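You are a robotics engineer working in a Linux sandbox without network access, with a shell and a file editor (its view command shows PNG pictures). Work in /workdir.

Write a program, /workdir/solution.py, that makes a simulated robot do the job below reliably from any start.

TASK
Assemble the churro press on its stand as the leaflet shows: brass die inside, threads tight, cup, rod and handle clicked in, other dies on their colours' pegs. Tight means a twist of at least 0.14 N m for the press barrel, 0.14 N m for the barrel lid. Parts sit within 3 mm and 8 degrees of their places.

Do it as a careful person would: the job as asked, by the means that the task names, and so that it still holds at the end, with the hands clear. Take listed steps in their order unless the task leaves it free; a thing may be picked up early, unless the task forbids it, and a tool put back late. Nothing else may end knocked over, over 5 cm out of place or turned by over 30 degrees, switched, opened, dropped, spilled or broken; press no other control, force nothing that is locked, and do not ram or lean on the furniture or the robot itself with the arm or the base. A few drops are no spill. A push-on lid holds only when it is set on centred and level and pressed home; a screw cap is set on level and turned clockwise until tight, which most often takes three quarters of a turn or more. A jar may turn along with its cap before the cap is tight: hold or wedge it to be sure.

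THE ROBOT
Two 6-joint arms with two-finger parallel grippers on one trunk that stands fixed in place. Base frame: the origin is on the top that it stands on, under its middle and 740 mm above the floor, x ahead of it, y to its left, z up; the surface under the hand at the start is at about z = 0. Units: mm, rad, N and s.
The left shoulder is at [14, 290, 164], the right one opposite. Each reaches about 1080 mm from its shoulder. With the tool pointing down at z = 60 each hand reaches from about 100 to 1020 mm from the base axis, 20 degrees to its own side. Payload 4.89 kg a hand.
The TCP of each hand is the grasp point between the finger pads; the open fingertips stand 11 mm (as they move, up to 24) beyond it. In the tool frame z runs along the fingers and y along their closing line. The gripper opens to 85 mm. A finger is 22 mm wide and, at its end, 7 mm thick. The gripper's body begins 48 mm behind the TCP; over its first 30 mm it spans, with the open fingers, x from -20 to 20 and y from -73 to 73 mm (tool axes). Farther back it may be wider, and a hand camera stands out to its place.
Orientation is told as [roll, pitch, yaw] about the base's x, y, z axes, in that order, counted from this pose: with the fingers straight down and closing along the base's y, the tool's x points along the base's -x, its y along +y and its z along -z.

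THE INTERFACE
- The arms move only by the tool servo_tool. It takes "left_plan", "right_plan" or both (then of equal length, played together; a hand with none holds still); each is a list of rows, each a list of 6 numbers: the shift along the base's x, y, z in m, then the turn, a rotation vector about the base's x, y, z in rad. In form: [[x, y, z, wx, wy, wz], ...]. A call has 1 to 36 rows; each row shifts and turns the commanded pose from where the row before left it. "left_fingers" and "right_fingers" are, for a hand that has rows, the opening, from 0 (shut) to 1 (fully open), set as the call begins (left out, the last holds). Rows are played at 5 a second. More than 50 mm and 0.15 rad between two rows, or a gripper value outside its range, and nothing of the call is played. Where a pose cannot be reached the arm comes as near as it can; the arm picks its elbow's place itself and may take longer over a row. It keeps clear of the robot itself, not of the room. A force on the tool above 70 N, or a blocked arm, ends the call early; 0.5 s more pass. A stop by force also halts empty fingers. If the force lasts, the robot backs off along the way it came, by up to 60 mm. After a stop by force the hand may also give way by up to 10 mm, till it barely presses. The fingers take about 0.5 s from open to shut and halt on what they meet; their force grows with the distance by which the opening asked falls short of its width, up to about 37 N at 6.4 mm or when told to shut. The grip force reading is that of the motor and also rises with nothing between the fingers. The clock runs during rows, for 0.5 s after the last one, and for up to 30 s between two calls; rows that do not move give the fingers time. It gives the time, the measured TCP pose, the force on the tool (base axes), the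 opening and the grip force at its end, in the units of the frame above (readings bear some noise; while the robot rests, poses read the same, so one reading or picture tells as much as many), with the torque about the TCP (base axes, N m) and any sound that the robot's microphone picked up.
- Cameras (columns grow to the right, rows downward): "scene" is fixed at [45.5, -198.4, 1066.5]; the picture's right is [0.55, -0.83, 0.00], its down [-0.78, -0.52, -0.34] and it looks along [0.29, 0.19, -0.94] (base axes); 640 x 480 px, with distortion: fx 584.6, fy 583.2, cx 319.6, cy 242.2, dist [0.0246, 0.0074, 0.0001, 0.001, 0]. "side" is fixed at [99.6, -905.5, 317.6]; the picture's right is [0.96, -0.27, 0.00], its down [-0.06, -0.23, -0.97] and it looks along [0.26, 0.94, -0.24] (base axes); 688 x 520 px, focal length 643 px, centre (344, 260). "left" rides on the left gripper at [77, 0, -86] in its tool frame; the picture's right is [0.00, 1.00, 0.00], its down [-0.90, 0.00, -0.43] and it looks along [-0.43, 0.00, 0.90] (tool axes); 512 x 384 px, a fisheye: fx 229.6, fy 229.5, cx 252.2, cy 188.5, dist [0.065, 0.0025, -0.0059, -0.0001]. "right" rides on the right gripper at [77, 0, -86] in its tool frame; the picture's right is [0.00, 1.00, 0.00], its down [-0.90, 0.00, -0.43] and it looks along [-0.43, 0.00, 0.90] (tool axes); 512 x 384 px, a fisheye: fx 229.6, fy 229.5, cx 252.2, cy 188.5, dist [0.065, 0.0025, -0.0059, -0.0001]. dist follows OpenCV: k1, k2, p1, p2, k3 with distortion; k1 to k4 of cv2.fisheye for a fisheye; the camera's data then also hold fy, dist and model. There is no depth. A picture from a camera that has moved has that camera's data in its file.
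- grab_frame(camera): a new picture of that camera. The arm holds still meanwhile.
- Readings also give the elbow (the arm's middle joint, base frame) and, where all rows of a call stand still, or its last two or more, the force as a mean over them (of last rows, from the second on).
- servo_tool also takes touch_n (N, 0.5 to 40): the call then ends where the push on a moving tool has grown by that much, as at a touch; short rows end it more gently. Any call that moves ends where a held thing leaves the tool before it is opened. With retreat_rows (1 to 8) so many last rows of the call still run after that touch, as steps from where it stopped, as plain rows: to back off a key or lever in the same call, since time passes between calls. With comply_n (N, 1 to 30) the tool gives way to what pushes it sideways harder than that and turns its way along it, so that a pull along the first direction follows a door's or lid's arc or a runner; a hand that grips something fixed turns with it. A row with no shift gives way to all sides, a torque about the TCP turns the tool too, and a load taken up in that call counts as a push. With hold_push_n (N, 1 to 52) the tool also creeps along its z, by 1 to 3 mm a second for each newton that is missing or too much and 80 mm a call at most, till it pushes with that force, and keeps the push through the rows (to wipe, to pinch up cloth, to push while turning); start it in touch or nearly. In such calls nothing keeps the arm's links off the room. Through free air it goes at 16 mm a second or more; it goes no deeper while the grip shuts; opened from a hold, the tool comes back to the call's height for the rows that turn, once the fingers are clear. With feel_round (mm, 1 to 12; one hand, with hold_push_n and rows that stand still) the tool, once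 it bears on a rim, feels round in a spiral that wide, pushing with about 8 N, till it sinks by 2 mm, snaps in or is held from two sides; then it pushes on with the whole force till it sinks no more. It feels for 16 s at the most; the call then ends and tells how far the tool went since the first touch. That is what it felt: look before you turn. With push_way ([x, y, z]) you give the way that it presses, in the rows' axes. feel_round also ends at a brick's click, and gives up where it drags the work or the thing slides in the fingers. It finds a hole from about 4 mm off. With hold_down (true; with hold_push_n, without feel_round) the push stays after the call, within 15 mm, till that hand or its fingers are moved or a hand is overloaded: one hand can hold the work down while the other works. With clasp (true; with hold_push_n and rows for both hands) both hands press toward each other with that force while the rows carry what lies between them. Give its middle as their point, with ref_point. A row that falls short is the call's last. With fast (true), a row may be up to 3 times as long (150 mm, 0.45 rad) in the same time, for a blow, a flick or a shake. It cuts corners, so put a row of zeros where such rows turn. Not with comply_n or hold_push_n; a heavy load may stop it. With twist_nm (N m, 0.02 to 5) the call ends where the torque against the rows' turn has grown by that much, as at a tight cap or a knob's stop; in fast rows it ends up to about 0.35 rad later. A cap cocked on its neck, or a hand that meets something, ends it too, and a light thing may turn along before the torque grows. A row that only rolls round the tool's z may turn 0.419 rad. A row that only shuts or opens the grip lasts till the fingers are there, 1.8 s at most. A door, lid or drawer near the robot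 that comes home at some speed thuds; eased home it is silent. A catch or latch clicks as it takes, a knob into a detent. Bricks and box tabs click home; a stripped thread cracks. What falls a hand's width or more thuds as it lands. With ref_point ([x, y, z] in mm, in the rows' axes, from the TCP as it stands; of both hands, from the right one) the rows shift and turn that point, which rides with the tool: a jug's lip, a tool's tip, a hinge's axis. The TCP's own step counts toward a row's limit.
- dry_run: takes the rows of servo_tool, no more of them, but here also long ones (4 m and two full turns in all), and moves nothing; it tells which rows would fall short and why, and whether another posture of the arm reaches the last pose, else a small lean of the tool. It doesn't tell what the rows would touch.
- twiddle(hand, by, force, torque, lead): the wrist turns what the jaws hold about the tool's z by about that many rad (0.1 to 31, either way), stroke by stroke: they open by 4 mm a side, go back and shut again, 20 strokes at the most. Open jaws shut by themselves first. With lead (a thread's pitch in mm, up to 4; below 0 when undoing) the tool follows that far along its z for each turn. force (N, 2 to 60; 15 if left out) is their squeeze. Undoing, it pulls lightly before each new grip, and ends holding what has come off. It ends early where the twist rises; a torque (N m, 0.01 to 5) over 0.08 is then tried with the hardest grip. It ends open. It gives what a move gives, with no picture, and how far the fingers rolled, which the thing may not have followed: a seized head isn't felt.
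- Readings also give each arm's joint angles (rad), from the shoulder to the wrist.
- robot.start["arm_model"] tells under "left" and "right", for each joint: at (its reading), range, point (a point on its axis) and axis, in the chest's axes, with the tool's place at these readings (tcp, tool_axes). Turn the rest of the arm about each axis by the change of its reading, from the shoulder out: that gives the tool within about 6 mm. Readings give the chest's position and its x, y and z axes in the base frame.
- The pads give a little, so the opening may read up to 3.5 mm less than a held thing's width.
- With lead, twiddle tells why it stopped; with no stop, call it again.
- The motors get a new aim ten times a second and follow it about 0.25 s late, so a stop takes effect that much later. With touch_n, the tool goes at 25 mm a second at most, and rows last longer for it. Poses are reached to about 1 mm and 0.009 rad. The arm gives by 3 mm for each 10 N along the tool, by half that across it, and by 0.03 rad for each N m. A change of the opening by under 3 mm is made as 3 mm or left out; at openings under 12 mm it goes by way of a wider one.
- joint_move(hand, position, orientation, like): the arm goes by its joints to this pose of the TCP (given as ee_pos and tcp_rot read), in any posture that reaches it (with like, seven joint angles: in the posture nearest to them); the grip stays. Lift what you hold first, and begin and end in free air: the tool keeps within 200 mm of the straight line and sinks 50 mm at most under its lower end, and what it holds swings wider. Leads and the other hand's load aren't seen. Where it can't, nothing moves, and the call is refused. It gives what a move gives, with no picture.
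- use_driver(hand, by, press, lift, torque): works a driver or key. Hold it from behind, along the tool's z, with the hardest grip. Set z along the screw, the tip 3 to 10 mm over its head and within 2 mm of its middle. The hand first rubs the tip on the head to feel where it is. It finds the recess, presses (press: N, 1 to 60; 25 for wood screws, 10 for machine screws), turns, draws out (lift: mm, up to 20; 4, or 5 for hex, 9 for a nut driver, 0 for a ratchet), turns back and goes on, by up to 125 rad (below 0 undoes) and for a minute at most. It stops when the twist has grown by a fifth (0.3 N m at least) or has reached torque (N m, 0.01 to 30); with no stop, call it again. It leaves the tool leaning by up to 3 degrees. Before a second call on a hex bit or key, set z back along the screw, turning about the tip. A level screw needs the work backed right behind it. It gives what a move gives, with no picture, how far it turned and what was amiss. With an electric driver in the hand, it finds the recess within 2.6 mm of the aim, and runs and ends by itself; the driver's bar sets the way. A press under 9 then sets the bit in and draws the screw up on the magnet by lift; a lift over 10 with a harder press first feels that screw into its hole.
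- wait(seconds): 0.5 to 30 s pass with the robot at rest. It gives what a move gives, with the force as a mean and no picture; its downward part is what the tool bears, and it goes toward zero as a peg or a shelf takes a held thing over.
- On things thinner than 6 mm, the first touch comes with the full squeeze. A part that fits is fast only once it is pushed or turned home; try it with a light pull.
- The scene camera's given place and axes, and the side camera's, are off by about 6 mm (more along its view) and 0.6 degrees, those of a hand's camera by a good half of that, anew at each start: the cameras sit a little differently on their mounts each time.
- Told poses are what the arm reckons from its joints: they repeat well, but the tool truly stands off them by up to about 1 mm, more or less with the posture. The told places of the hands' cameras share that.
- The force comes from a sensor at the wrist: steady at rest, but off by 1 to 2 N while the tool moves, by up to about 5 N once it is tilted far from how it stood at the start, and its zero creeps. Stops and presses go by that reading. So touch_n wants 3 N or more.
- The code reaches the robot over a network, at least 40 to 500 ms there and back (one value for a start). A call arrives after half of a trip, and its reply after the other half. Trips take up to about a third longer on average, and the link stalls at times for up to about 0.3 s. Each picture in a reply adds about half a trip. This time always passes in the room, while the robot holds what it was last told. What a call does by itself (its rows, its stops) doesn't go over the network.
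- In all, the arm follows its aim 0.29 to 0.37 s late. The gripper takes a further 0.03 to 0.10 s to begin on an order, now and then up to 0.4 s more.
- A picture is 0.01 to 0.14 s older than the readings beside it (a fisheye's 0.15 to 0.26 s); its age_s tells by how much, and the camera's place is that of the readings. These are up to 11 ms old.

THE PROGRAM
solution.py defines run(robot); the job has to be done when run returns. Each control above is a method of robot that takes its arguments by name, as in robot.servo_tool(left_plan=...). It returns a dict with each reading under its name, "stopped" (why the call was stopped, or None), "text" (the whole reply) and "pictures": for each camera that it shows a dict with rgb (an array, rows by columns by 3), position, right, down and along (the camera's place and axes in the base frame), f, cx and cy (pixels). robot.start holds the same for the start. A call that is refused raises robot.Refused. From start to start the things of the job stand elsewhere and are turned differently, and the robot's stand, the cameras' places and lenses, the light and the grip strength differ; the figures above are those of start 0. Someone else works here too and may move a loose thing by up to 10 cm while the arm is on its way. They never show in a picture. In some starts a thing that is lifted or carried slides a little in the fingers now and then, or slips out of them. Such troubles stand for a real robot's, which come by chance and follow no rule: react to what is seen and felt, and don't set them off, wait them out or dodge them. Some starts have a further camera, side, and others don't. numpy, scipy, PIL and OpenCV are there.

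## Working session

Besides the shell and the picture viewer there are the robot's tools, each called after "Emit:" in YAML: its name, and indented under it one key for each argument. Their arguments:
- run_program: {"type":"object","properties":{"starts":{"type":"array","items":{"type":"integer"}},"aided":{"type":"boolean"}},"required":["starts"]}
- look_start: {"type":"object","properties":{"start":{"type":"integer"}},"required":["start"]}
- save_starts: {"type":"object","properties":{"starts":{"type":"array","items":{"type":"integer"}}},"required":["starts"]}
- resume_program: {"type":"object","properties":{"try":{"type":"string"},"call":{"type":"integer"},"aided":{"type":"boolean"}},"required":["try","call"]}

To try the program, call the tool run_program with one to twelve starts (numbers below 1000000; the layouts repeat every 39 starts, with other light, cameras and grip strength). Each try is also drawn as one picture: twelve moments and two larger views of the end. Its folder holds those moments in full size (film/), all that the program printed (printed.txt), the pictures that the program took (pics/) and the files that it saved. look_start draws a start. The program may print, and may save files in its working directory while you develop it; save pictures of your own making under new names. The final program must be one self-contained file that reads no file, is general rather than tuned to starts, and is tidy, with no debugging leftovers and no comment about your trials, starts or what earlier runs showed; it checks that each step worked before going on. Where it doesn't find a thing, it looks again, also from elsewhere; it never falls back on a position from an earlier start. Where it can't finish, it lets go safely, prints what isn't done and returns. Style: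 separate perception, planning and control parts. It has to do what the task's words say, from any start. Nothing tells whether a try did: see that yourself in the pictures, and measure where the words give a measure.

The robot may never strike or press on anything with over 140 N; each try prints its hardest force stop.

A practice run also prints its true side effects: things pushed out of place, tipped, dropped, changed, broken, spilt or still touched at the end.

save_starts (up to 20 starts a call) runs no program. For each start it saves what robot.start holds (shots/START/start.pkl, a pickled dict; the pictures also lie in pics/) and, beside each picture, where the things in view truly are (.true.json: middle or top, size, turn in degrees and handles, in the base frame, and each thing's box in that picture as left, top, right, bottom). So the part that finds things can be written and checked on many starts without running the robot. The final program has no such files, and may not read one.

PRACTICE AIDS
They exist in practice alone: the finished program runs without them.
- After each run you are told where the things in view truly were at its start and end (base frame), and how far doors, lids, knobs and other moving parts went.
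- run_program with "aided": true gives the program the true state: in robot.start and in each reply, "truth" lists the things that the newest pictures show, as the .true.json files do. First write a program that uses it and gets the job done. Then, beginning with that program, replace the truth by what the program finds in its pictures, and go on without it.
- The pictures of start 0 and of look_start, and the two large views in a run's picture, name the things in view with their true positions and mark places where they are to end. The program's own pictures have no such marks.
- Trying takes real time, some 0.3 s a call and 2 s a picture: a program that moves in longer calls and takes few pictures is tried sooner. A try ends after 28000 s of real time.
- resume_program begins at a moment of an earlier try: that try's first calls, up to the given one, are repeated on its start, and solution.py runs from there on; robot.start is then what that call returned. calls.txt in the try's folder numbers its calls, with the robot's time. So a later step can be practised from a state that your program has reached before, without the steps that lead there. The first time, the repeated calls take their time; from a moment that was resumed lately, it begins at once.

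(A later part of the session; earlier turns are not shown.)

```bash
cd /workdir; cat src/d_detect.py
```

```text
class Scene:
    """Where the things are, as last seen."""

    def __init__(self):
        self.stand, self.boards, self.fixtures, self.clutter = None, [], [(MAST, pose())], []
        self.loose, self.mounted, self.beyond, self.holders = {}, {}, None, []
        self.tumbled, self.hints, self.fallen, self.origins, self.witnesses = set(), {}, {}, {}, []
        self.doubted = {part: [] for part in PARTS}

    def take(self, part):
        """Takes note that a loose part is in a hand now."""
        self.origins.setdefault(part, self.loose.pop(part))
        self.fallen.pop(part, None)
        self.doubted[part], self.witnesses = [], []

    def press(self):
        """The stand with what is mounted on it, as one shape in the stand's frame."""
        return Shape(*STAND.prisms, *(p.moved(foot) for part, foot in self.mounted.items() for p in part.shape.prisms))

    def solids(self, without=None):
        """The known bodies that stand up from the table and the boards."""
        bodies = [(part.shape, frame) for part, frame in self.loose.items() if part is not without]
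        if self.stand is not None and without is not STAND:
            bodies.append((STAND, self.stand))
            bodies += [(part.shape, self.stand @ pose(foot)) for part, foot in self.mounted.items() if part is not without]
        return bodies + self.fixtures

    def obstacles(self, without=None):
        missing = [(part.shape, frame) for part, frame in self.fallen.items() if part not in self.loose]
        return self.solids(without) + missing + self.clutter + self.holders + [(BOARD, frame) for frame in self.boards]

    def plates(self):
        """The flat things that a part may lie on."""
        return [(BOARD.prisms[0], frame) for frame in self.boards] + [(STAND.prisms[0], self.stand)]

    def ground(self, points, inset=0.0):
        """The height of the table, board or slab under each point."""
        under = np.asarray(points) * (1, 1, 0) + 4 * Z
        return np.max([(plate.distance(apply(invert(frame), under)) < -inset) * plate.top for plate, frame in self.plates()], axis=0)

    def clearance(self, part, frame):
        """How high the lowest point of a part is over the ground."""
        skin = apply(frame, part.skin)
        return (skin[..., 2] - self.ground(skin)).min(axis=-1)


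class Chart:
    """A patch of the table at one height, as the views show it from above."""

    CELL = 4.0

    def __init__(self, views, height, centre=(350, 0), half=(430, 700), obstacles=()):
        self.views, self.origin = views, np.subtract(centre[:2], half)
        cells = np.moveaxis(np.indices((2 * np.array(half) / self.CELL).astype(int)), 0, -1)
        self.points = np.dstack([self.origin + self.CELL * cells, np.full(cells.shape[:2], height)])
        self.weights = [view.sees(self.points.reshape(-1, 3), obstacles, margin=3).reshape(cells.shape[:2])
                        * unit(view.eye - self.points)[..., 2] ** 4 for view in views]
        self.tones = [view.tones_at(self.points) for view in views]

    def mean(self, layers):
        return np.multiply(self.weights, layers).sum(axis=0) / (np.sum(self.weights, axis=0) + 0.02)

    def colour(self, *names):
        return self.mean([np.max([likeness(tones, name) for name in names], axis=0) for tones in self.tones])

    @cached_property
    def novelty(self):
        return self.mean([view.novelty(self.points) for view in self.views])

    @cached_property
    def edges(self):
        """The edges as complex numbers, whose angle is twice that of their normals."""
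        layers = []
        for view in self.views:
            pixels = view.project(self.points)
            along_x = unit(np.gradient(pixels, axis=0)) @ (1, 1j)
            layers.append(view.sample(pixels, view.steps) @ (1, -1j, 0) * along_x ** 2)
        return self.mean(layers)

    def covered(self, bodies, margin=3):
        """The cells at which one of the bodies stands."""
        return gaps(self.points[:, :, None] * (1, 1, 0) + [2 * Z, 14 * Z], 0.0, bodies)[..., 1:].min(axis=-1) < margin

    def places(self, measure, size, yaws, count, rounded=False):
        """The places (score, x, y, yaw) of a rectangle or a disc that a measure rates highest, best first."""
        reach = int(norm(size) / 2 / self.CELL) + 4
        offsets = grid(reach * self.CELL, self.CELL).reshape(2 * reach + 1, -1, 3)
        figure = Prism(np.divide(size, 2), size[0] / 2 if rounded else 4, -1e3, 1e3)
        scores = [measure(figure.distance(local), local[..., 1]) for local in (offsets @ turn(Z * yaw) for yaw in yaws)]
        best, which = np.max(scores, axis=0), np.argmax(scores, axis=0)
        peaks = np.argwhere((best == ndimage.maximum_filter(best, int(min(size) / self.CELL) | 5)) & (best > 0.02))
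        return sorted(((best[i, j], *self.points[i, j, :2], yaws[which[i, j]]) for i, j in peaks), reverse=True)[:count]

    def patches(self, evidence, *search):
        """The places where the figure holds more evidence than its rim."""
        def measure(beyond, _):
            inside, grown = (np.clip(0.5 - (beyond - rim) / self.CELL, 0, 1) for rim in (0, 12))
            return correlate(evidence, inside / inside.sum() - (grown - inside) / (grown - inside).sum())

        return self.places(measure, *search)

    def outlines(self, evidence, *search):
        """The places where the figure holds evidence and has edges along both its sides."""
        def measure(beyond, across):
            normals = unit(np.dstack(np.gradient(beyond))) @ (1, 1j)
            halves = [np.exp(-(beyond / 3) ** 2) * (side * across > 0) for side in (-1, 1)]
            kernels = [half / half.sum() * normals ** 2 for half in halves]
            sides = [correlate(self.edges.real, k.real) + correlate(self.edges.imag, k.imag) for k in kernels]
            return np.minimum(*sides) * correlate(evidence, (beyond < 0) / (beyond < 0).sum())

        return self.places(measure, *search)


def correlate(layer, kernel):
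    return cv2.filter2D(layer.astype(np.float32), -1, kernel.astype(np.float32), borderType=cv2.BORDER_CONSTANT)


class Area:
    """Cells of a chart, as a body of one height."""

    def __init__(self, chart, cells, height):
        self.origin, self.height = chart.origin, height
        self.field = ndimage.distance_transform_edt(~cells) * Chart.CELL if cells.any() else np.full(cells.shape, 1e3)
        self.low, self.high = chart.points[0, 0] * (1, 1, 0), np.append(chart.points[-1, -1, :2], height)

    def distance(self, points):
        cells = np.moveaxis((points[..., :2] - self.origin) / Chart.CELL, -1, 0)
        side = ndimage.map_coordinates(self.field, cells, order=1, mode="nearest")
        return np.hypot(side, np.maximum(points[..., 2] - self.height, 0))


def edge_evidence(views, shape, frame, obstacles=(), offsets=np.zeros((1, 3)), spacing=4.0):
    """For each offset of the shape and each point of its edges, how clearly the views show an edge there."""
    evidence = [np.zeros((len(offsets), 0))]
    for view in views:
        points, _, normals = visible_edges(view, shape, frame, obstacles, spacing)
        if len(points):
            steps = view.sample(view.project(apply(frame, points) + offsets[:, None]), view.steps)
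            evidence.append(steps[..., 0] * (normals[:, 0] ** 2 - normals[:, 1] ** 2) + steps[..., 1] * 2 * normals.prod(axis=1))
    return np.maximum(np.hstack(evidence), -0.2)


def edge_agreement(views, shape, frame, obstacles=(), offsets=np.zeros((1, 3))):
    """For each offset of the shape, the share of its edges that the views bear out."""
    evidence = edge_evidence(views, shape, frame, obstacles, offsets)
    return evidence.sum(axis=1) / (evidence.shape[1] + 10)


def colour_agreement(views, points, colour, obstacles=()):
    shares = [likeness(view.tones_at(points), colour)[view.sees(points, obstacles)] for view in views]
    return np.concatenate(shares).sum() / (sum(map(len, shares)) + 1)


def stray_edges(views, part, frame, obstacles=()):
    """The share of a part's plain faces on which the views show edges."""
    strengths = [np.zeros(5)]
    for view in views:
        core, edges = apply(frame, part.core), visible_edges(view, part.shape, frame, spacing=1.5)[1]
        pixels = view.project(core[view.sees(core, obstacles)])
        if len(pixels) and len(edges):
            strengths.append(view.sample(pixels, view.steps)[cdist(pixels, edges).min(axis=1) > 2.5, 2])
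    return np.concatenate(strengths).mean()


def grid(reach, step):
    """Level offsets within a square."""
    line = np.arange(-reach, reach + 0.01, step)
    return np.array([(x, y, 0) for x in line for y in line])


def nearest_views(views, point, count, obstacles=()):
    showing = [view for view in views if view.sees(np.array([point]), obstacles)[0]]
    return sorted(showing, key=lambda view: norm(view.eye - point))[:count]


def nearby(bodies, point, reach=220):
    return [(shape, frame) for shape, frame in bodies if shape.distance(apply(invert(frame), point)) < reach]


def level_fit(views, shape, frame, reaches, obstacles=(), spread=(4, 4, 0.05)):
    return Fit(views, shape, lambda x: shifted(turned(frame, shape, turn(Z * x[2])), (x[0], x[1], 0)), spread, reaches, obstacles)


def find_stand(views, scene, **patch):
    """The stand's pose, by its white slab and its coloured pegs, or None."""
    chart, press, best = Chart(views, SLAB_TOP, **patch), scene.press(), (0.25, None)
    for _, x, y, yaw in chart.patches(chart.colour("white"), (205, 135), np.arange(0, np.pi, 0.06), 3):
        near = nearest_views(views, (x, y, SLAB_TOP), 4)
        fit = level_fit(near, press, pose((x, y, 0), turn(Z * yaw)), (8, 5, 3, 2))
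        for frame in (fit.pose, fit.pose @ spin(np.pi)) if near else ():
            pegs = [colour_agreement(near, apply(frame, grid(3, 3) + (*centre, 30)), name) for name, centre in PEGS.items()]
            best = max(best, (fit.support * (0.5 + np.mean(pegs)), frame), key=lambda pair: pair[0])
    return best[1]


def calibrate(views, told, stand):
    """A camera's true pose on its tool and the stand's pose, from its views of the stand and of the open fingers."""
    def by_stand(first, frame, play, reaches):
        def mount(x):
            return pose(pivot + x[4:7], turn(x[7:])) @ pose(-pivot) @ first

        fit = Fit(views, STAND, lambda x: shifted(frame @ spin(x[3]), x[:3]), [5, 5, 2, 0.05, *[play] * 3, *[0.01] * 3],
                  reaches, mount=mount)
        return mount(fit.x), fit.pose

    strips = finger_strips()
    pivot = strips.starts.mean(axis=0)
    rough, stand = by_stand(told, stand, 4, (10, 7, 5, 3, 2))
    fit = Fit([view.of_hand() for view in views], strips, lambda x: pose(), (2, 2, 2), (5, 3, 2, 1.5, 1.5),
              mount=lambda x: shifted(rough, x))
    return by_stand(shifted(rough, fit.x), stand, 0.01, (3, 2, 1.5, 1.5)) if fit.support > 0.4 else (rough, stand)


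def find_leaflet(views, chart):
    """The bodies of the leaflet, which stands behind the work with its lower edge towards the robot."""
    best = (0.1, None)
    offsets = np.array([(x, y, 0) for x in range(-12, 13, 3) for y in range(-90, 91, 3)], float)
    paper = chart.colour("white", "steel") * (chart.points[..., 0] > 400) * (np.abs(chart.points[..., 1]) < 400)
    for _, x, y, yaw in chart.patches(paper, (32, 420), np.arange(-0.3, 0.31, 0.02), 6):
        frame = pose((x, y, 0), turn(Z * yaw)) @ pose(-16 * X)
        agreement = edge_agreement(views, LEAFLET_FACE, frame @ LEAFLET_SLOPE, offsets=offsets)
        best = max(best, (agreement.max(), shifted(frame, offsets[agreement.argmax()])), key=lambda pair: pair[0])
    return [] if best[1] is None else [(LEAFLET, best[1]), (LEAFLET_FACE, best[1] @ LEAFLET_SLOPE)]


def find_table(chart):
    """The cells of the chart that lie on the table top."""
    wooden = ndimage.binary_opening(chart.colour("wood") > 0.5, np.ones((5, 5)))
    labels = ndimage.label(wooden)[0]
    cells = np.argwhere(labels == np.bincount(labels[wooden], minlength=1).argmax())
    corners = cv2.boxPoints(cv2.minAreaRect(cells[:, ::-1].astype(np.float32)))
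    return cv2.fillConvexPoly(np.zeros(wooden.shape, np.uint8), np.rint(corners).astype(np.int32), 1) > 0


def find_boards(views, chart):
    boards = []
    for score, x, y, yaw in chart.patches(chart.colour("board") - chart.colour("wood"), (235, 290), np.arange(0, np.pi, 0.04), 2):
        fit = level_fit(nearest_views(views, (x, y, 0), 4), BOARD, pose((x, y, 0), turn(Z * yaw)), (8, 5, 3, 2))
        if score > 0.5 and fit.support > 0.3:
            boards.append(fit.pose)
    return boards


def find_clutter(chart, scene, table):
    """What is big, and neither table, board, stand nor leaflet."""
    unknown = (chart.colour("wood", "board") < 0.4) & (chart.points[..., 0] > 250)
    for shape, frame in [(BOARD, frame) for frame in scene.boards] + scene.solids():
        unknown &= shape.distance(apply(invert(frame), chart.points)) > 8
    filled = ndimage.binary_fill_holes(ndimage.binary_closing(ndimage.binary_opening(unknown & table), iterations=2))
    return Area(chart, ndimage.binary_dilation(ndimage.binary_opening(filled, np.ones((21, 21))), iterations=3), 115)


def find_furnishings(views, scene):
    """Enters the table, the leaflet, the boards and the clutter in the scene."""
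    chart = Chart(views, 0)
    table = find_table(chart)
    scene.beyond = Area(chart, ~table, 20)
    scene.fixtures = [(MAST, pose()), *find_leaflet(views, chart)]
    scene.boards = find_boards(views, chart)
    scene.clutter = [(find_clutter(chart, scene, table), pose())]


def resting_ways(part, tumbled):
    """The rotations in which a part is laid out, and those in which it may land if it has tumbled."""
    upright, inverted = np.eye(3), turn(X * np.pi)
    lying = [turn(Y * np.pi / 2), turn(-Y * np.pi / 2)]
    if not tumbled:
        return {ROD: [], BARREL: [upright, *lying]}.get(part, [upright])
    if part.reversible or part is ROD:
        return [upright, lying[0]]
    return [upright, *lying, inverted, *([turn(X * np.pi / 2), turn(-X * np.pi / 2)] if part.oblong else [])]


def dropped(scene, part, frame, tilts=((0, 0, 0),)):
    """The pose in which a part lies lowest on the ground there, after one of the tilts."""
    frames = turned(frame, part.shape, Rotation.from_rotvec(tilts).as_matrix())
    falls = scene.clearance(part, frames)
    return shifted(frames[falls.argmax()], -Z * falls.max())


def laid_down(scene, part, middle, rotation):
    """Poses in which a part may rest there: flat, or tipped over the edge of a plate."""
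    flat = dropped(scene, part, pose(middle, rotation) @ pose(-part.shape.middle))
    if np.ptp(scene.ground(apply(flat, part.skin))) == 0:
        return [flat]
    around = unit(np.array([heading(angle) for angle in np.arange(0, 6.28, 0.2)]))
    uphill = unit(sum(scene.ground(middle + radius * around) @ around for radius in (8, 16, 24, 40)))
    tipped = dropped(scene, part, flat, np.arange(0.05, 0.7, 0.05)[:, None] * np.cross(uphill, Z))
    return [flat, tipped, shifted(flat, -Z * apply(flat, part.skin)[:, 2].min())]


def rating(views, part, frame, obstacles):
    """How well the views bear out a part's edges and colour at this pose, from 0 to 1."""
    colour = colour_agreement(views, apply(frame, part.core), part.colour, obstacles)
    plain = 1 if part is ROD else 1 - stray_edges(views, part, frame, obstacles)   # the rod has a streak of gloss
    return edge_agreement(views, part.shape, frame, obstacles)[0] * min(1.0, 0.2 + 1.3 * colour) * min(1.0, 0.3 + plain)


def free_fit(views, part, frame, obstacles, reaches=(4, 3, 2, 1.5)):
    centred = frame @ pose(part.shape.middle)
    spread = (3, 3, 3, 0.1, 0.1, 0.1 if part.oblong or part.order else 1e-4)
    return Fit(views, part.shape, lambda x: centred @ pose(x[:3], turn(x[3:])) @ pose(-part.shape.middle),
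               spread, reaches, obstacles).pose


def sweep(views, scene, part, frame, obstacles):
    """Tries a tumbled part in many turns around a pose, then in smaller ones around the best, and gives the best."""
    random, best, offsets = np.random.default_rng(0), (-1, frame), grid(7.5, 1.5)
    half = part.shape.high - part.shape.middle
    spread = 12 / np.maximum(np.roll(half, 1), np.roll(half, 2))
    perched = scene.clearance(part, frame) > 8   # on the press
    for scale, count in ((0, 1), (1.3, 70), (0.5, 25), (0.2, 12)):
        start = best[1]
        for tilt in random.normal(0, scale * spread, (count, 3)) @ start[:3, :3].T:
            if perched:
                trial = shifted(turned(start, part.shape, turn(tilt / 2)), Z * random.normal(0, 5 * scale))
            else:
                trial = dropped(scene, part, start, [tilt])
            agreement = edge_agreement(views, part.shape, trial, obstacles, offsets)
            best = max(best, (agreement.max(), shifted(trial, offsets[agreement.argmax()])), key=lambda pair: pair[0])
    return best[1]


def right_way_round(views, frame):
    """The rod's pose, or its pose end for end if the collar stands out from the shaft at the other end."""
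    def prominence(frame):
        ridges = 0
        for view in views:
            across = unit(np.cross(frame[:3, 2], view.eye - frame[:3, 3]))
            axis = apply(frame, np.arange(4.0, 24)[:, None] * Z)
            for side in (-1, 1):
                shades = view.sample(view.project(axis + side * np.arange(6.0, 10)[:, None, None] * across))
                steps = [np.linalg.norm(shades[:, 4:-4] - other, axis=-1) for other in (shades[:, :-8], shades[:, 8:])]
                ridges = ridges + ndimage.maximum_filter1d(np.sqrt(np.minimum(*steps)).max(axis=0), 3)
        return ridges.max()

    return max(frame, frame @ pose(Z * ROD.shape.height, turn(X * np.pi)), key=prominence)


def refine(views, scene, part, frame, obstacles):
    """Fitted poses of a part, each with a weight: resting on the ground as it is bound to, and left free."""
    tumbled = part in scene.tumbled
    free = free_fit(views, part, sweep(views, scene, part, frame, obstacles) if tumbled else frame, obstacles)
    skin, middle = apply(free, part.skin), apply(free, part.shape.middle)
    standing, uneven = abs(free[2, 2]) > 0.8, np.ptp(scene.ground(skin)) > 0
    if standing:
        level = turned(free, part.shape, swing(free[:3, 2], Z * np.sign(free[2, 2])))
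        level = shifted(level, Z * (scene.ground(middle) - apply(level, part.skin)[:, 2].min()))
        level = level_fit(views, part.shape, level, (3, 2, 1.5), obstacles, (2, 2, 0.03 if part.oblong else 1e-4)).pose
        yield 0.75 if scene.ground(apply(level, part.skin), inset=3).max() > scene.ground(middle) else 1.0, level
    elif part is ROD:
        free = right_way_round(views, free)
        lying = dropped(scene, part, free, np.arange(-0.15, 0.15, 0.01)[:, None] * np.cross(free[:3, 2], Z))
        yield 1.0, level_fit(views, part.shape, lying, (3, 2, 1.5), obstacles, (2, 2, 0.03)).pose
    if abs(scene.clearance(part, free)) > 4:
        if tumbled:
            yield 0.75, free
    elif tumbled or uneven or part is ROD or not standing:
        yield 0.92 if standing and tumbled and uneven else 0.85 if standing or part is ROD else 1.0, free


def guesses(chart, scene, part):
    """Rough poses of a part, where the chart shows a patch or an outline of its colour and size."""
    tumbled = part in scene.tumbled
    taken = [body for body in scene.solids(without=part) if not (tumbled and body[0] is STAND)]
    colour = chart.colour(part.colour) * (0.2 + 0.8 * chart.novelty if tumbled else 1)
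    colour[chart.covered([*taken, (scene.beyond, pose())]) | chart.covered(scene.fixtures, 16)] = 0
    colour[chart.covered(scene.clutter, 14)] *= 0.5 if tumbled else 0
    for way in resting_ways(part, tumbled):
        size = np.maximum(np.ptp(part.skin @ way.T, axis=0)[:2], 14)
        rounded = abs(way[2, 2]) > 0.9 and not part.oblong
        search = size, [0.0] if rounded else np.arange(0, np.pi, np.pi / 32), 4, rounded
        for _, x, y, yaw in chart.patches(colour * (1 - chart.colour("board")), *search) + chart.outlines(colour, *search):
            yield from laid_down(scene, part, np.array([x, y, 20.0]), turn(Z * yaw) @ way)
    yield from (places[part] for places in (scene.hints, scene.origins, scene.fallen) if part in places)
    if part is ROD:
        yield from (board @ half @ pose(HOLDER_PLACE) for board in scene.boards for half in turns(2))


def sightings(views, chart, scene, part):
    """Fitted poses of a loose part, as (rating, pose)."""
    def merit(frame, near, obstacles):
        doubted = any(norm(frame[:3, 3] - place) < 30 for place in scene.doubted[part])
        doubted |= difference(frame, scene.fallen[part])[0] > 300 if part in scene.fallen else frame[0, 3] > WORK_DEPTH
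        strayed = part in scene.tumbled and not (part in scene.origins and difference(frame, scene.origins[part])[0] < 20)
        witnesses = nearest_views(scene.witnesses, frame[:3, 3], 3, scene.fixtures) if strayed else []
        novelty = np.mean([view.novelty(apply(frame, part.core)) for view in witnesses] or 1)
        return rating(near, part, frame, obstacles) * (0.6 if doubted else 1) * min(1.0, 0.4 + 0.8 * novelty)

    rough, offsets = [], grid(8, 2)
    for frame in guesses(chart, scene, part):
        middle = apply(frame, part.shape.middle)
        obstacles = nearby(scene.solids(without=part), middle)
        near = nearest_views(views, middle, 3, scene.fixtures)
        if near:
            frame = shifted(frame, offsets[np.argmax(edge_agreement(near, part.shape, frame, obstacles, offsets))])
            rough.append((merit(frame, near, obstacles), frame, near, obstacles))
    rough.sort(key=lambda guess: -guess[0])
    rough = [guess for k, guess in enumerate(rough) if not any(is_near(guess[1], other[1], 3, 0.05) for other in rough[:k])]
    return [(weight * merit(fitted, near, obstacles), fitted)
            for first, frame, near, obstacles in rough[:5] if first > 0.5 * rough[0][0]
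            for weight, fitted in refine(near, scene, part, frame, obstacles)]


def find_parts(views, scene, parts, least=0.22, **patch):
    """Enters in the scene those of the parts that the views show, the clearest first."""
    chart = Chart(views, 19, obstacles=scene.fixtures, **patch)
    scene.hints = {part: scene.loose.pop(part) for part in parts if part in scene.loose}
    for level in (0.45, least):
        found = [(*sighting, part) for part in parts if part not in scene.loose
                 for sighting in sightings(views, chart, scene, part)]
        for score, frame, part in sorted(found, key=lambda sighting: -sighting[0]):
            if score > level and part not in scene.loose and gaps(apply(frame, part.core), 0.0, scene.solids())[1:].min() > -1.5:
                scene.loose[part] = frame
                if part is ROD and frame[2, 2] > 0.9:
                    scene.holders = [(HOLDER, frame)]


def find_foot(views, held):
    """By how much the cup's square foot is turned from the pose held in the tool frame; its corners peep out."""
    foot, flange = Shape(CUP.shape.prisms[0]), Shape(tube(28, 0, 12.5, 22))
    angles = np.radians(np.arange(-45, 45, 1.5))
    evidence = [sum((edge_evidence([view], foot, view.tool @ held @ spin(angle), [(flange, view.tool @ held)], spacing=1.0) - 0.15).sum()
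                    for view in views) for angle in angles]
    return angles[np.argmax(ndimage.gaussian_filter1d(evidence, 1, mode="wrap") - 4 * np.abs(angles))]


def find_held(view, part, expected):
    """The pose of a held part: as expected, unless the view shows that it slid or turned between the pads."""
    def moved(frame, x):
        return view.tool @ pose((x[0], 0, x[1]), turn(Y * x[2])) @ invert(view.tool) @ frame

    def fitted(frame):
        return Fit([view], part.shape, lambda x: moved(frame, x), (1.5, 1.5, 0.06), (3, 2, 1.5)).pose

    def merit(frame):
        support = Fit([view], part.shape, lambda x: frame, (1,), (1.5,)).support
        plain = min(1.0, 1.2 - stray_edges([view], part, frame))
        shift, angle = difference(expected, frame)
        return (support + edge_agreement([view], part.shape, frame)[0]) / 2 * plain - 0.003 * shift - 0.3 * angle

    offsets = grid(15, 1.5)[:, [0, 2, 1]] @ view.tool[:3, :3].T
    rough = []
    for tilt in np.arange(-0.6, 0.61, 0.04 if part.shape.height > 50 or part.oblong else 0.1):
        frame = moved(expected, (0, 0, tilt))
        agreement = edge_agreement([view], part.shape, frame, offsets=offsets)
        agreement -= 0.004 * np.linalg.norm(offsets, axis=1) + 0.3 * abs(tilt)
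        rough.append((agreement.max(), shifted(frame, offsets[agreement.argmax()])))
    rough.sort(key=lambda guess: -guess[0])
    frame = max(map(fitted, [expected, *(guess[1] for guess in rough[:4])]), key=merit)
    skin = apply(expected, part.skin)
    aside = np.linalg.norm(np.cross(apply(frame, part.skin) - skin, unit(skin - view.eye)), axis=1).mean()
    return frame if aside > 1.7 and merit(frame) > merit(expected) + 0.06 else expected
```

```bash
cd /workdir; cat src/e_planning.py
```

```text
# ============================================================================
# Planning
# ============================================================================

FAR = 30.0            # gaps are not told apart beyond this
LEAST_GAP = 1.2       # between the fingers and anything that they are not to touch
GROUND_COMFORT = 3.5  # fingertips need come no nearer to what a part stands on
ROUTE_GAP = 16.0      # kept while travelling
EXIT_GAP = 5.0        # kept on the way out of a narrow place
FLOOR = 70.0          # the hand and its load travel higher than this
APPROACH = 60.0       # length of the straight way to a grasp
HOVER = 14.0          # of a part over the press, before it is lowered


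def gaps(points, radii, bodies):
    """For each set of balls its least distance from the table and from each body."""
    radii = np.broadcast_to(radii, points.shape[:-1])
    columns = [np.minimum((points[..., 2] - radii).min(axis=-1), FAR)]
    reach = radii[..., None] + FAR
    for shape, frame in bodies:
        local = apply(invert(frame), points)
        near = np.all(np.abs(local - (shape.low + shape.high) / 2) < (shape.high - shape.low) / 2 + reach, axis=-1)
        gap = np.full(near.shape, FAR)
        gap[near] = shape.distance(local[near]) - radii[near]
        columns.append(np.minimum(gap.min(axis=-1), FAR))
    return np.stack(columns, axis=-1)


def crowding(gap, comfort, least=LEAST_GAP):
    """A cost that grows as gaps fall under comfort, and is infinite under least."""
    return np.where(gap.min(axis=-1) < least, np.inf, (np.maximum(1 - gap / comfort, 0) ** 2).sum(axis=-1))


class Posture:
    """The elbow-up posture of an arm for a stack of tool poses."""

    UPPER_ARM, FOREARM, WRIST, HAND, OFFSET, ROLL_LIMIT = 425.0, 392.0, 100.0, 242.0, 134.0, 2.95

    def __init__(self, base, tools):
        along = tools[..., :3, 2]
        self.base, self.tools = base, tools
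        self.hub = tools[..., :3, 3] - self.HAND * along
        inward = -np.sign(base[1]) * self.OFFSET
        flat = self.hub - base
        span = np.hypot(flat[..., 0], flat[..., 1])
        swivel = np.arctan2(flat[..., 1], flat[..., 0]) - np.arcsin(np.clip(inward / span, -1, 1))
        out = np.stack([np.cos(swivel), np.sin(swivel), 0 * swivel], axis=-1)
        across = np.cross(Z, out)
        self.link = unit(np.cross(along, across))
        self.sideways = inward * across
        self.knuckle = self.hub - self.WRIST * self.link - self.sideways
        forward, up = ((self.knuckle - base) * out).sum(axis=-1), self.knuckle[..., 2] - base[2]
        stretch = (forward ** 2 + up ** 2 - self.UPPER_ARM ** 2 - self.FOREARM ** 2) / (2 * self.UPPER_ARM * self.FOREARM)
        bend = np.arccos(np.clip(stretch, -1, 1))
        lift = np.arctan2(forward, up) - np.arctan2(self.FOREARM * np.sin(bend), self.UPPER_ARM + self.FOREARM * np.cos(bend))
        self.elbow = base + self.UPPER_ARM * (np.sin(lift)[..., None] * out + np.cos(lift)[..., None] * Z)
        camera = tools[..., :3, 0]
        self.roll = np.arctan2((np.cross(self.link, camera) * along).sum(axis=-1), -(self.link * camera).sum(axis=-1))
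        # Each margin is 0 at the edge of what the arm can do, and 1 where it is at ease.
        self.ease = np.min([(span - 200) / 80, (forward - 90) / 80, (2.76 - bend) / 0.2, (bend - 0.35) / 0.6,
                            (0.93 - np.abs((along * across).sum(axis=-1))) / 0.2, (self.link * out).sum(axis=-1) / 0.2,
                            (self.ROLL_LIMIT - np.abs(self.roll)) / 0.25], axis=0)

    def wrist_spheres(self):
        centres = [self.knuckle + self.sideways * t for t in (-0.1, 0.45, 1)]
        centres += [self.knuckle + (self.elbow - self.knuckle) * t for t in (0.2, 0.4, 0.6)]
        return np.stack(centres, axis=-2), np.array([60, 52, 60, 50, 50, 50.0])

    def shoulder_spheres(self):
        foot = np.broadcast_to(self.base, self.hub.shape)
        centres = [foot - Z * 110, foot, foot + self.sideways * 0.55]
        centres += [foot + self.sideways + (self.elbow - foot) * t for t in np.linspace(0, 1, 8)]
        return np.stack(centres, axis=-2), np.array([85, 75, 68, 72, 62, 55, 55, 55, 55, 60, 65.0])

    def spheres(self, opening, load=np.zeros((0, 3))):
        """The balls of hand, wrist and forearm, and the points of a load given in the tool frame."""
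        hand, hand_radii = hand_spheres(opening)
        wrist, wrist_radii = self.wrist_spheres()
        centres = np.concatenate([apply(self.tools, np.vstack([load, hand])), wrist], axis=-2)
        return centres, np.concatenate([np.zeros(len(load)), hand_radii, wrist_radii])

    def strain(self):
        """A cost for postures near the arm's limits or near its own shoulder; infinite beyond them."""
        hand = apply(self.tools, [(0, 0, 0), (0, 0, -75), (82, 0, -98), (0, 0, -160), (0, 0, -245)])
        shoulder, radii = self.shoulder_spheres()
        apart = np.linalg.norm(hand[..., None, :] - shoulder[..., None, :, :], axis=-1) - radii
        ease = np.minimum(self.ease, ((apart.min(axis=-1) - (45, 65, 36, 45, 55)).min(axis=-1) - 15) / 40)
        return np.where(ease > 0, np.maximum(1 - ease, 0) ** 2, np.inf)


def lean(tools):
    """The angle of the fingers from straight down."""
    return np.arccos(np.clip(-tools[..., 2, 2], -1, 1))


def line(base, start, goal):
    """Tool poses on a straight line, with the wrist rolling the way that its limits allow."""
    ends = Posture(base, np.stack([start, goal]))
    tilt = turn_vector(swing(start[:3, 2], goal[:3, 2]))
    size = max(norm(goal[:3, 3] - start[:3, 3]) / 10, (norm(tilt) + abs(ends.roll[1] - ends.roll[0])) / 0.06)
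    share = np.linspace(0, 1, int(size) + 2)[:, None]
    tools = pose(start[:3, 3] + share * (goal[:3, 3] - start[:3, 3]),
                 Rotation.from_rotvec(share * tilt).as_matrix() @ start[:3, :3])
    roll = ends.roll[0] + share * (ends.roll[1] - ends.roll[0])
    return tools @ pose(rotation=Rotation.from_rotvec((Posture(base, tools).roll[:, None] - roll) * Z).as_matrix())


class Router:
    """Finds free ways between two tool poses.

    A long way leaves each end by an exit, and crosses in the open between the two.
    Near an end the gaps may be about as narrow as they are there.
    """

    def __init__(self, base, start, goal, opening, load, bodies):
        self.base, self.opening, self.load, self.bodies = base, opening, load, bodies
        self.ends, self.care, self.random = np.stack([start, goal]), 1.0, np.random.default_rng(0)
        end_gaps, end_ease, _ = self.survey(self.ends)
        self.narrow = np.minimum(end_gaps - 1, np.maximum(end_gaps / 2, EXIT_GAP))
        self.least_ease = min(end_ease.min(), 0) - 0.3

    def survey(self, tools):
        """The gaps, the ease and the height over the table at each pose."""
        posture = Posture(self.base, tools)
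        centres, radii = posture.spheres(self.opening, self.load)
        return gaps(centres, radii, self.bodies), posture.ease, (centres[..., 2] - radii).min(axis=-1)

    def legs(self, corners):
        return [line(self.base, a, b) for a, b in zip(corners, corners[1:]) if not np.allclose(a, b)]

    def is_free(self, *corners):
        tools = np.concatenate([corners, *self.legs(corners)])
        gap, ease, _ = self.survey(tools)
        away = np.linalg.norm((tools[:, None] - self.ends) * (100, 100, 100, 1), axis=(2, 3))
        wanted = (self.narrow + 0.08 * self.care ** 2 * away[..., None]).min(axis=1)
        return np.all(gap >= np.minimum(wanted, self.care * ROUTE_GAP)) and ease.min() > self.least_ease

    def extend(self, ways, way, corner):
        """Adds to the ways (length, height, corners) one that goes on from way to corner, if that is free."""
        length, _, corners = way
        free = self.is_free(corners[-1], corner)
        if free:
            shift, angle = difference(corners[-1], corner)
            ways.append((length + shift + 100 * angle, self.survey(corner[None])[2][0], [*corners, corner]))
        return free

    def exits(self, end):
        """The ways up from an end, straight or first back along the fingers."""
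        ways = [(0.0, self.survey(end[None])[2][0], [end])]
        for back in (60, 130) if lean(end) > 0.1 else ():
            self.extend(ways, ways[0], backed(end, back))
        for way in list(ways):
            for rise in np.arange(45, 430 - way[2][-1][2, 3], 45):
                if not self.extend(ways, way, shifted(way[2][-1], Z * rise)):
                    break
        return ways

    def branch(self, ways):
        way = ways[self.random.integers(len(ways))]
        last, step = way[2][-1], self.random.normal(0, 70, 3)
        step[2] = abs(step[2]) if last[2, 3] < 380 else -abs(step[2]) / 2
        size = self.random.uniform(0.3, 1)
        self.extend(ways, way, pose(last[:3, 3] + size * step, turn(self.random.normal(0, 0.25 * size, 3)) @ last[:3, :3]))

    def routes(self):
        """Lists of straight legs from start to goal: plain ones first, then winding and narrower ones."""
        start, goal = self.ends
        if norm(goal[:2, 3] - start[:2, 3]) < 100 and self.is_free(start, goal):
            yield self.legs(self.ends)
        trees, cruise = [self.exits(start), self.exits(goal)], FLOOR if len(self.load) else 2 * FLOOR
        for self.care in (1.0, 1.0, 1.0, 0.8, 0.6, 0.5, 0.4):
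            gates = [[(length + 1.5 * max(cruise - height, 0), corners) for length, height, corners in tree if height > FLOOR]
                     for tree in trees]
            pairs = [(a + b + norm(out[-1] - back[-1]), out, back) for (a, out), (b, back) in itertools.product(*gates)]
            pairs.sort(key=lambda pair: pair[0])
            for _, out, back in pairs[:30] + pairs[30::max(len(pairs) // 50, 1)]:
                if self.is_free(out[-1], back[-1]):
                    yield self.legs([*out, *back[::-1]])
            for tree in trees * 40:
                self.branch(tree)


def turns(count):
    return np.stack([spin(2 * np.pi * k / count) for k in range(count)])


def standing_cost(arm, steps, bodies, comfort, least=LEAST_GAP):
    """The cost, for each candidate, of having the hand at all the (tools, opening) steps."""
    base, bodies = arm.base, [*bodies, arm.other.body(arm.other.home)]
    comfort = np.array([GROUND_COMFORT] + [GROUND_COMFORT if shape in (BOARD, STAND) else comfort for shape, _ in bodies])
    cost = (lean(steps[0][0]) / 0.5) ** 2
    cost += (np.linalg.norm(steps[0][0][:, :2, 3] - base[:2], axis=1) / 800) ** 6
    cost += (np.maximum(-np.sign(base[1]) * steps[0][0][:, 1, 3], 0) / 300) ** 4
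    for tools, opening in steps:
        cost += Posture(base, tools).strain() / len(steps)
    for tools, opening in steps:
        alive = np.isfinite(cost)
        if alive.any():
            gap = gaps(*Posture(base, tools[alive]).spheres(opening), bodies)
            cost[alive] += 3 * crowding(gap, comfort, least) / len(steps)
    return cost


def stands_free(scene, arm, tool):
    return np.isfinite(standing_cost(arm, [(tool[None], FULL_OPENING)], scene.obstacles(), FAR, ROUTE_GAP)[0])


def fingers_free(scene, arm, opening):
    """Can the fingers go to this opening where they are, without meeting anything?"""
    hands = (hand_spheres(between) for between in np.linspace(arm.opening, opening, 8))
    return all(gaps(apply(arm.aim, centres), radii, scene.obstacles()).min() > EXIT_GAP for centres, radii in hands)


def backed(tools, distance):
    return tools @ pose((0, 0, -distance))


class Grasp:
    """A way to hold a part: the tool's pose in the part's frame, and the width held."""

    def __init__(self, tool, width, cost=0.0):
        self.tool, self.width, self.cost = tool, width, cost
        self.approach_opening = min(width + 16, FULL_OPENING)
        self.release_opening = width + 9

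    def load(self, part):
        """The part's outline in the tool frame."""
        return apply(invert(self.tool), part.skin)

    def pick_cost(self, arm, tools, bodies):
        steps = [(tools, self.width + 3), (tools, self.approach_opening), (shifted(tools, Z * 30), self.width + 3)]
        steps += [(backed(tools, share * APPROACH), self.approach_opening) for share in (0.2, 0.5, 1)]
        return standing_cost(arm, steps, bodies, comfort=10)

    def place_cost(self, arm, tools, rise, bodies, least=LEAST_GAP):
        steps = [(tools, self.width)] + [(backed(tools, back), self.release_opening) for back in (0, 30, APPROACH)]
        steps += [(shifted(tools, Z * share * rise), self.width) for share in (0.3, 0.65, 1)]
        steps += [(backed(shifted(tools, Z * rise), back), self.width) for back in (30, APPROACH)]
        return standing_cost(arm, steps, bodies, 10, least)


@cache
def grasps(part):
    """All grasps that close across one of the part's bands, along its y; the square handle also along its z."""
    found = []
    for width, bottom, top in part.bands:
        wall = np.arange(bottom + 0.25, top, 0.5)[:, None] * Z
        tip, (centres, radii) = tip_reach(width), hand_spheres(width + 3)
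        long = top - bottom > 40
        anchors = np.linspace(bottom + 20, top - 12, 6) if long else (top - 3, (top + bottom) / 2)
        depths = (-3, 1.5, 12, 20) if long else (1.5, 4, 6.5, 9, 12)
        for pitch, anchor, depth in itertools.product(np.radians(np.arange(-180, 180, 10)), anchors,
                                                      (12, 20) if long and width > 20 else depths):
            tool = pose(Z * anchor, tool_rotation(0, pitch)) @ pose(Z * (depth - tip))
            local = apply(invert(tool), wall)
            touching = (np.abs(local[:, 0]) < 9.5) & (local[:, 2] < tip) & (local[:, 2] > tip - 36)
            if touching.sum() >= 10 and (part.shape.distance(apply(tool, centres)) - radii).min() > LEAST_GAP:
                contact = touching.sum() / min(len(wall), 44)
                off_centre = abs(local[touching, 0].mean()) / 9
                hides_foot = part is CUP and 0.05 < pitch < 1.5
                found.append(Grasp(tool, width, 5 * max(1 - contact, 0) ** 2 + off_centre ** 2 + 3 * hides_foot))
    rolled = turned(pose(), part.shape, turn(X * np.pi / 2))
    return found + [Grasp(rolled @ grasp.tool, part.shape.height, grasp.cost) for grasp in found if part.oblong]


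class Goal:
    """Where a part is to be set down, from how high above, and how many turns of it are alike."""

    def __init__(self, frame, rise, order=0, is_seat=False):
        self.frame, self.rise, self.order, self.is_seat = frame, rise, order, is_seat


def seat_goal(scene, part):
    frame = scene.stand @ pose((*part.seat[:2], part.rest))
    return Goal(frame, part.entry + HOVER - part.rest, part.order, is_seat=True)


def plan_picks(scene, arms, part, goal):
    """The cheapest (arm, grasp) pairs that take a loose part to its goal, best first."""
    start = scene.loose[part]
    count = goal.order * int(np.ceil(24 / goal.order)) if goal.order else 24
    spins = turns(count)
    usable = np.abs(spins[:, 0, 1]) < 1e-6 if part.oblong else np.ones(count, bool)
    around_start, around_goal = scene.obstacles(), scene.obstacles(without=part)
    sag = max(np.hypot(*start[:2, 2]), np.hypot(*goal.frame[:2, 2]))

    def fixed_cost(grasp):
        return grasp.cost + sag * ((apply(grasp.tool, Z * 10)[2] - part.shape.middle[2]) / 40) ** 2

    def bound(grasp):
        leans = np.array([lean(frame @ spins @ grasp.tool).min() for frame in (start, goal.frame)])
        return fixed_cost(grasp) + ((leans / 0.5) ** 2).sum() if leans.max() < 1.15 else np.inf

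    options = []
    for least, grasp in sorted(((bound(g), g) for g in grasps(part)), key=lambda pair: pair[0]):
        if not np.isfinite(least) or (len(options) >= 12 and least > min(o[0] for o in options)):
            break
        held = spins @ grasp.tool
        for arm in arms:
            placing = grasp.place_cost(arm, goal.frame @ held, goal.rise, around_goal)
            alike = goal.order or count
            placing = np.tile(placing.reshape(alike, -1).min(axis=0), alike)
            chosen = np.flatnonzero(usable & np.isfinite(placing))
            if len(chosen):
                picks = start @ held[chosen]
                cost = fixed_cost(grasp) + placing[chosen] + grasp.pick_cost(arm, picks, around_start)
                cost += arm.travel_cost(picks)
                options += [(c, arm, Grasp(held[k], grasp.width)) for c, k in zip(cost, chosen) if np.isfinite(c)]
    return [option[1:] for option in sorted(options, key=lambda option: option[0])]


def can_carry(scene, arm, part, grasp, goal):
    """Is there a way for the part, once it is lifted in this grasp, to its goal?"""
    lifted, bodies = shifted(scene.loose[part] @ grasp.tool, Z * 30), [*scene.obstacles(without=part), arm.other.body(arm.other.home)]
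    overs = [shifted(frame @ grasp.tool, Z * goal.rise) for frame in plan_places(scene, arm, grasp, goal, part)[:2]]
    routers = (Router(arm.base, lifted, over, grasp.width, grasp.load(part), bodies) for over in overs)
    return any(next(router.routes(), None) is not None for router in routers)


def plan_places(scene, arm, grasp, goal, part):
    """The poses of the held part at its goal that the hand can give it, best first."""
    frames = goal.frame @ turns(goal.order or 24)
    tools = frames @ grasp.tool
    cost = grasp.place_cost(arm, tools, goal.rise, scene.obstacles(without=part), LEAST_GAP / 4) + arm.travel_cost(tools)
    return [frames[k] for k in np.argsort(cost) if np.isfinite(cost[k])]


def free_spots(scene, part, near):
    """Level places on the table or a board with room all round, best first."""
    spots = grid(400, 20) + (340, 0, 0)
    spots = spots[np.abs(spots[:, 0] - 340) < 150]
    radius = norm(part.shape.high - part.shape.low) / 2
    rim = spots[:, None] + radius * np.array([heading(angle) for angle in np.arange(0, 6.28, 0.4)])
    spots[:, 2] = scene.ground(spots)
    bodies = [*scene.solids(without=part), *scene.clutter, *scene.holders, (scene.beyond, pose())]
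    room = np.min([shape.distance(apply(invert(frame), spots + 10 * Z)) for shape, frame in bodies], axis=0) - radius
    merit = np.minimum(room, 70) - 0.06 * np.linalg.norm(spots - near, axis=1) - 0.15 * np.abs(spots[:, 0] - 380)
    merit[(room < 10) | (np.ptp(scene.ground(rim), axis=1) > 0)] = -np.inf
    chosen = []
    for k in np.argsort(-merit)[:np.isfinite(merit).sum()]:
        if all(norm(spots[k] - other) > 90 for other in chosen):
            chosen.append(spots[k])
    return chosen


def resting_goals(scene, part, near, spots=3):
    """Goals for putting a part down in the meantime: upright ones first, then those with its axis level."""
    lying = [turn(Z * yaw) @ turn(Y * np.pi / 2) for yaw in np.arange(0, 6.28, np.pi / 4)]
    for ways in ([np.eye(3)] if part is not ROD else [], lying):
        for spot, way in itertools.product(free_spots(scene, part, near)[:spots], ways):
            frame = pose(spot, way) @ pose(-part.shape.middle)
            frame = shifted(frame, Z * (spot[2] - apply(frame, part.skin)[:, 2].min()))
            yield Goal(frame, 25, 2 if part.oblong and way[2, 2] < 0.5 else 0)


def plan_fetch(scene, arms, part):
    """A goal and the picks for it: the part's seat, or else a rest from which it gets there."""
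    seat, start = seat_goal(scene, part), scene.loose[part]
    picks = plan_picks(scene, arms, part, seat)
    if picks or not plan_picks(scene, arms, part, Goal(start, 25)):
        return seat, picks
    trial = copy.copy(scene)
    for goal in resting_goals(scene, part, start[:3, 3]):
        trial.loose = {**scene.loose, part: goal.frame}
        picks = plan_picks(scene, arms, part, goal)
        if picks and plan_picks(trial, arms, part, seat):
            return goal, picks
    return seat, []


def plan_screwing(scene, arms, part):
    """For each arm that can: (stroke, arm, tool), the angle of a stroke and the pose at which it begins."""
    width, bottom, top = part.bands[0]
    height = part.seat[2] + max(top - 26, bottom + 3) + tip_reach(width)
    tool, options = scene.stand @ pose(Z * height, TOOL_DOWN), []
    for arm in arms:
        rolls = np.arange(2.7, -2.71, -0.1)
        tools = np.stack([tool @ spin(Posture(arm.base, tool).roll - roll) for roll in rolls])
        steps = [(tools, width), (tools, width + 10), (backed(tools, APPROACH), width + 10)]
        cost = standing_cost(arm, steps, scene.obstacles(without=part), comfort=10, least=4)
        runs, count = ndimage.label(np.isfinite(cost))
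        if count:
            run = np.flatnonzero(runs == np.bincount(runs[runs > 0]).argmax())
            options.append((0.1 * (len(run) - 1), cost[run].mean(), arm, shifted(tools[run[0]], Z * (part.rest - part.seat[2]))))
    return [(stroke, arm, tool) for stroke, cost, arm, tool in sorted(options, key=lambda o: o[1] - o[0]) if stroke > 0.5]


def plan_pressing(scene, arms, point, opening):
    """The (arm, tool) pairs that set the fingertips straight down on a point, best first."""
    tools = pose(point + Z * tip_reach(opening), TOOL_DOWN) @ turns(24)
    options = []
    for arm in arms:
        cost = standing_cost(arm, [(backed(tools, 3), opening)], scene.obstacles(), comfort=10) + arm.travel_cost(tools)
        options += [(c, arm, tool) for c, tool in zip(cost, tools) if np.isfinite(c)]
    return [option[1:] for option in sorted(options, key=lambda option: option[0])]


def search_pattern(count, pitch=2.0):
    """Level offsets in the tool's x and y, nearest first; the fingers leave more doubt along x."""
    spots = np.array([(i + j % 2 / 2, j * np.sqrt(0.75)) for i in range(-6, 7) for j in range(-5, 6)]) * pitch
    return spots[np.argsort(np.hypot(spots[:, 0] / 1.4, spots[:, 1]), kind="stable")][1:count + 1]


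def plan_views(scene, arm, thing, shape, frame, earlier):
    """Tool poses that show a thing well, and from another side than the earlier views; best first."""
    target = apply(frame, shape.middle)
    distance = 75 + 0.3 * norm(shape.high - shape.low)
    choices = list(itertools.product(np.radians(np.arange(0, 360, 22.5)), (0.5, 0.25, 0, -0.25), (0, 45, 100)))
    tools = np.stack([pose(target, tool_rotation(yaw, pitch)) @ pose((-15, 0, -distance - extra))
                      for yaw, pitch, extra in choices])
    cost = standing_cost(arm, [(tools, FULL_OPENING)], scene.obstacles(), comfort=FAR, least=ROUTE_GAP)
    cost += np.array([extra / 50 for _, _, extra in choices]) + arm.travel_cost(tools)
    eyes = apply(tools, CAMERA_PLACE[None])[:, 0]
    for view in earlier:
        apart = np.arccos(np.clip(unit(eyes - target) @ unit(view.eye - target), -1, 1))
        cost += 6 * np.maximum(1 - apart / 0.8, 0) ** 2
    sight = target + np.linspace(0.08, 0.9, 20)[:, None] * (eyes - target)[:, None]
    cost += 3 * (gaps(sight, 0.0, scene.solids(without=thing))[:, 1:].min(axis=1) < 12)
    return [tools[k] for k in np.argsort(cost) if np.isfinite(cost[k])]
```

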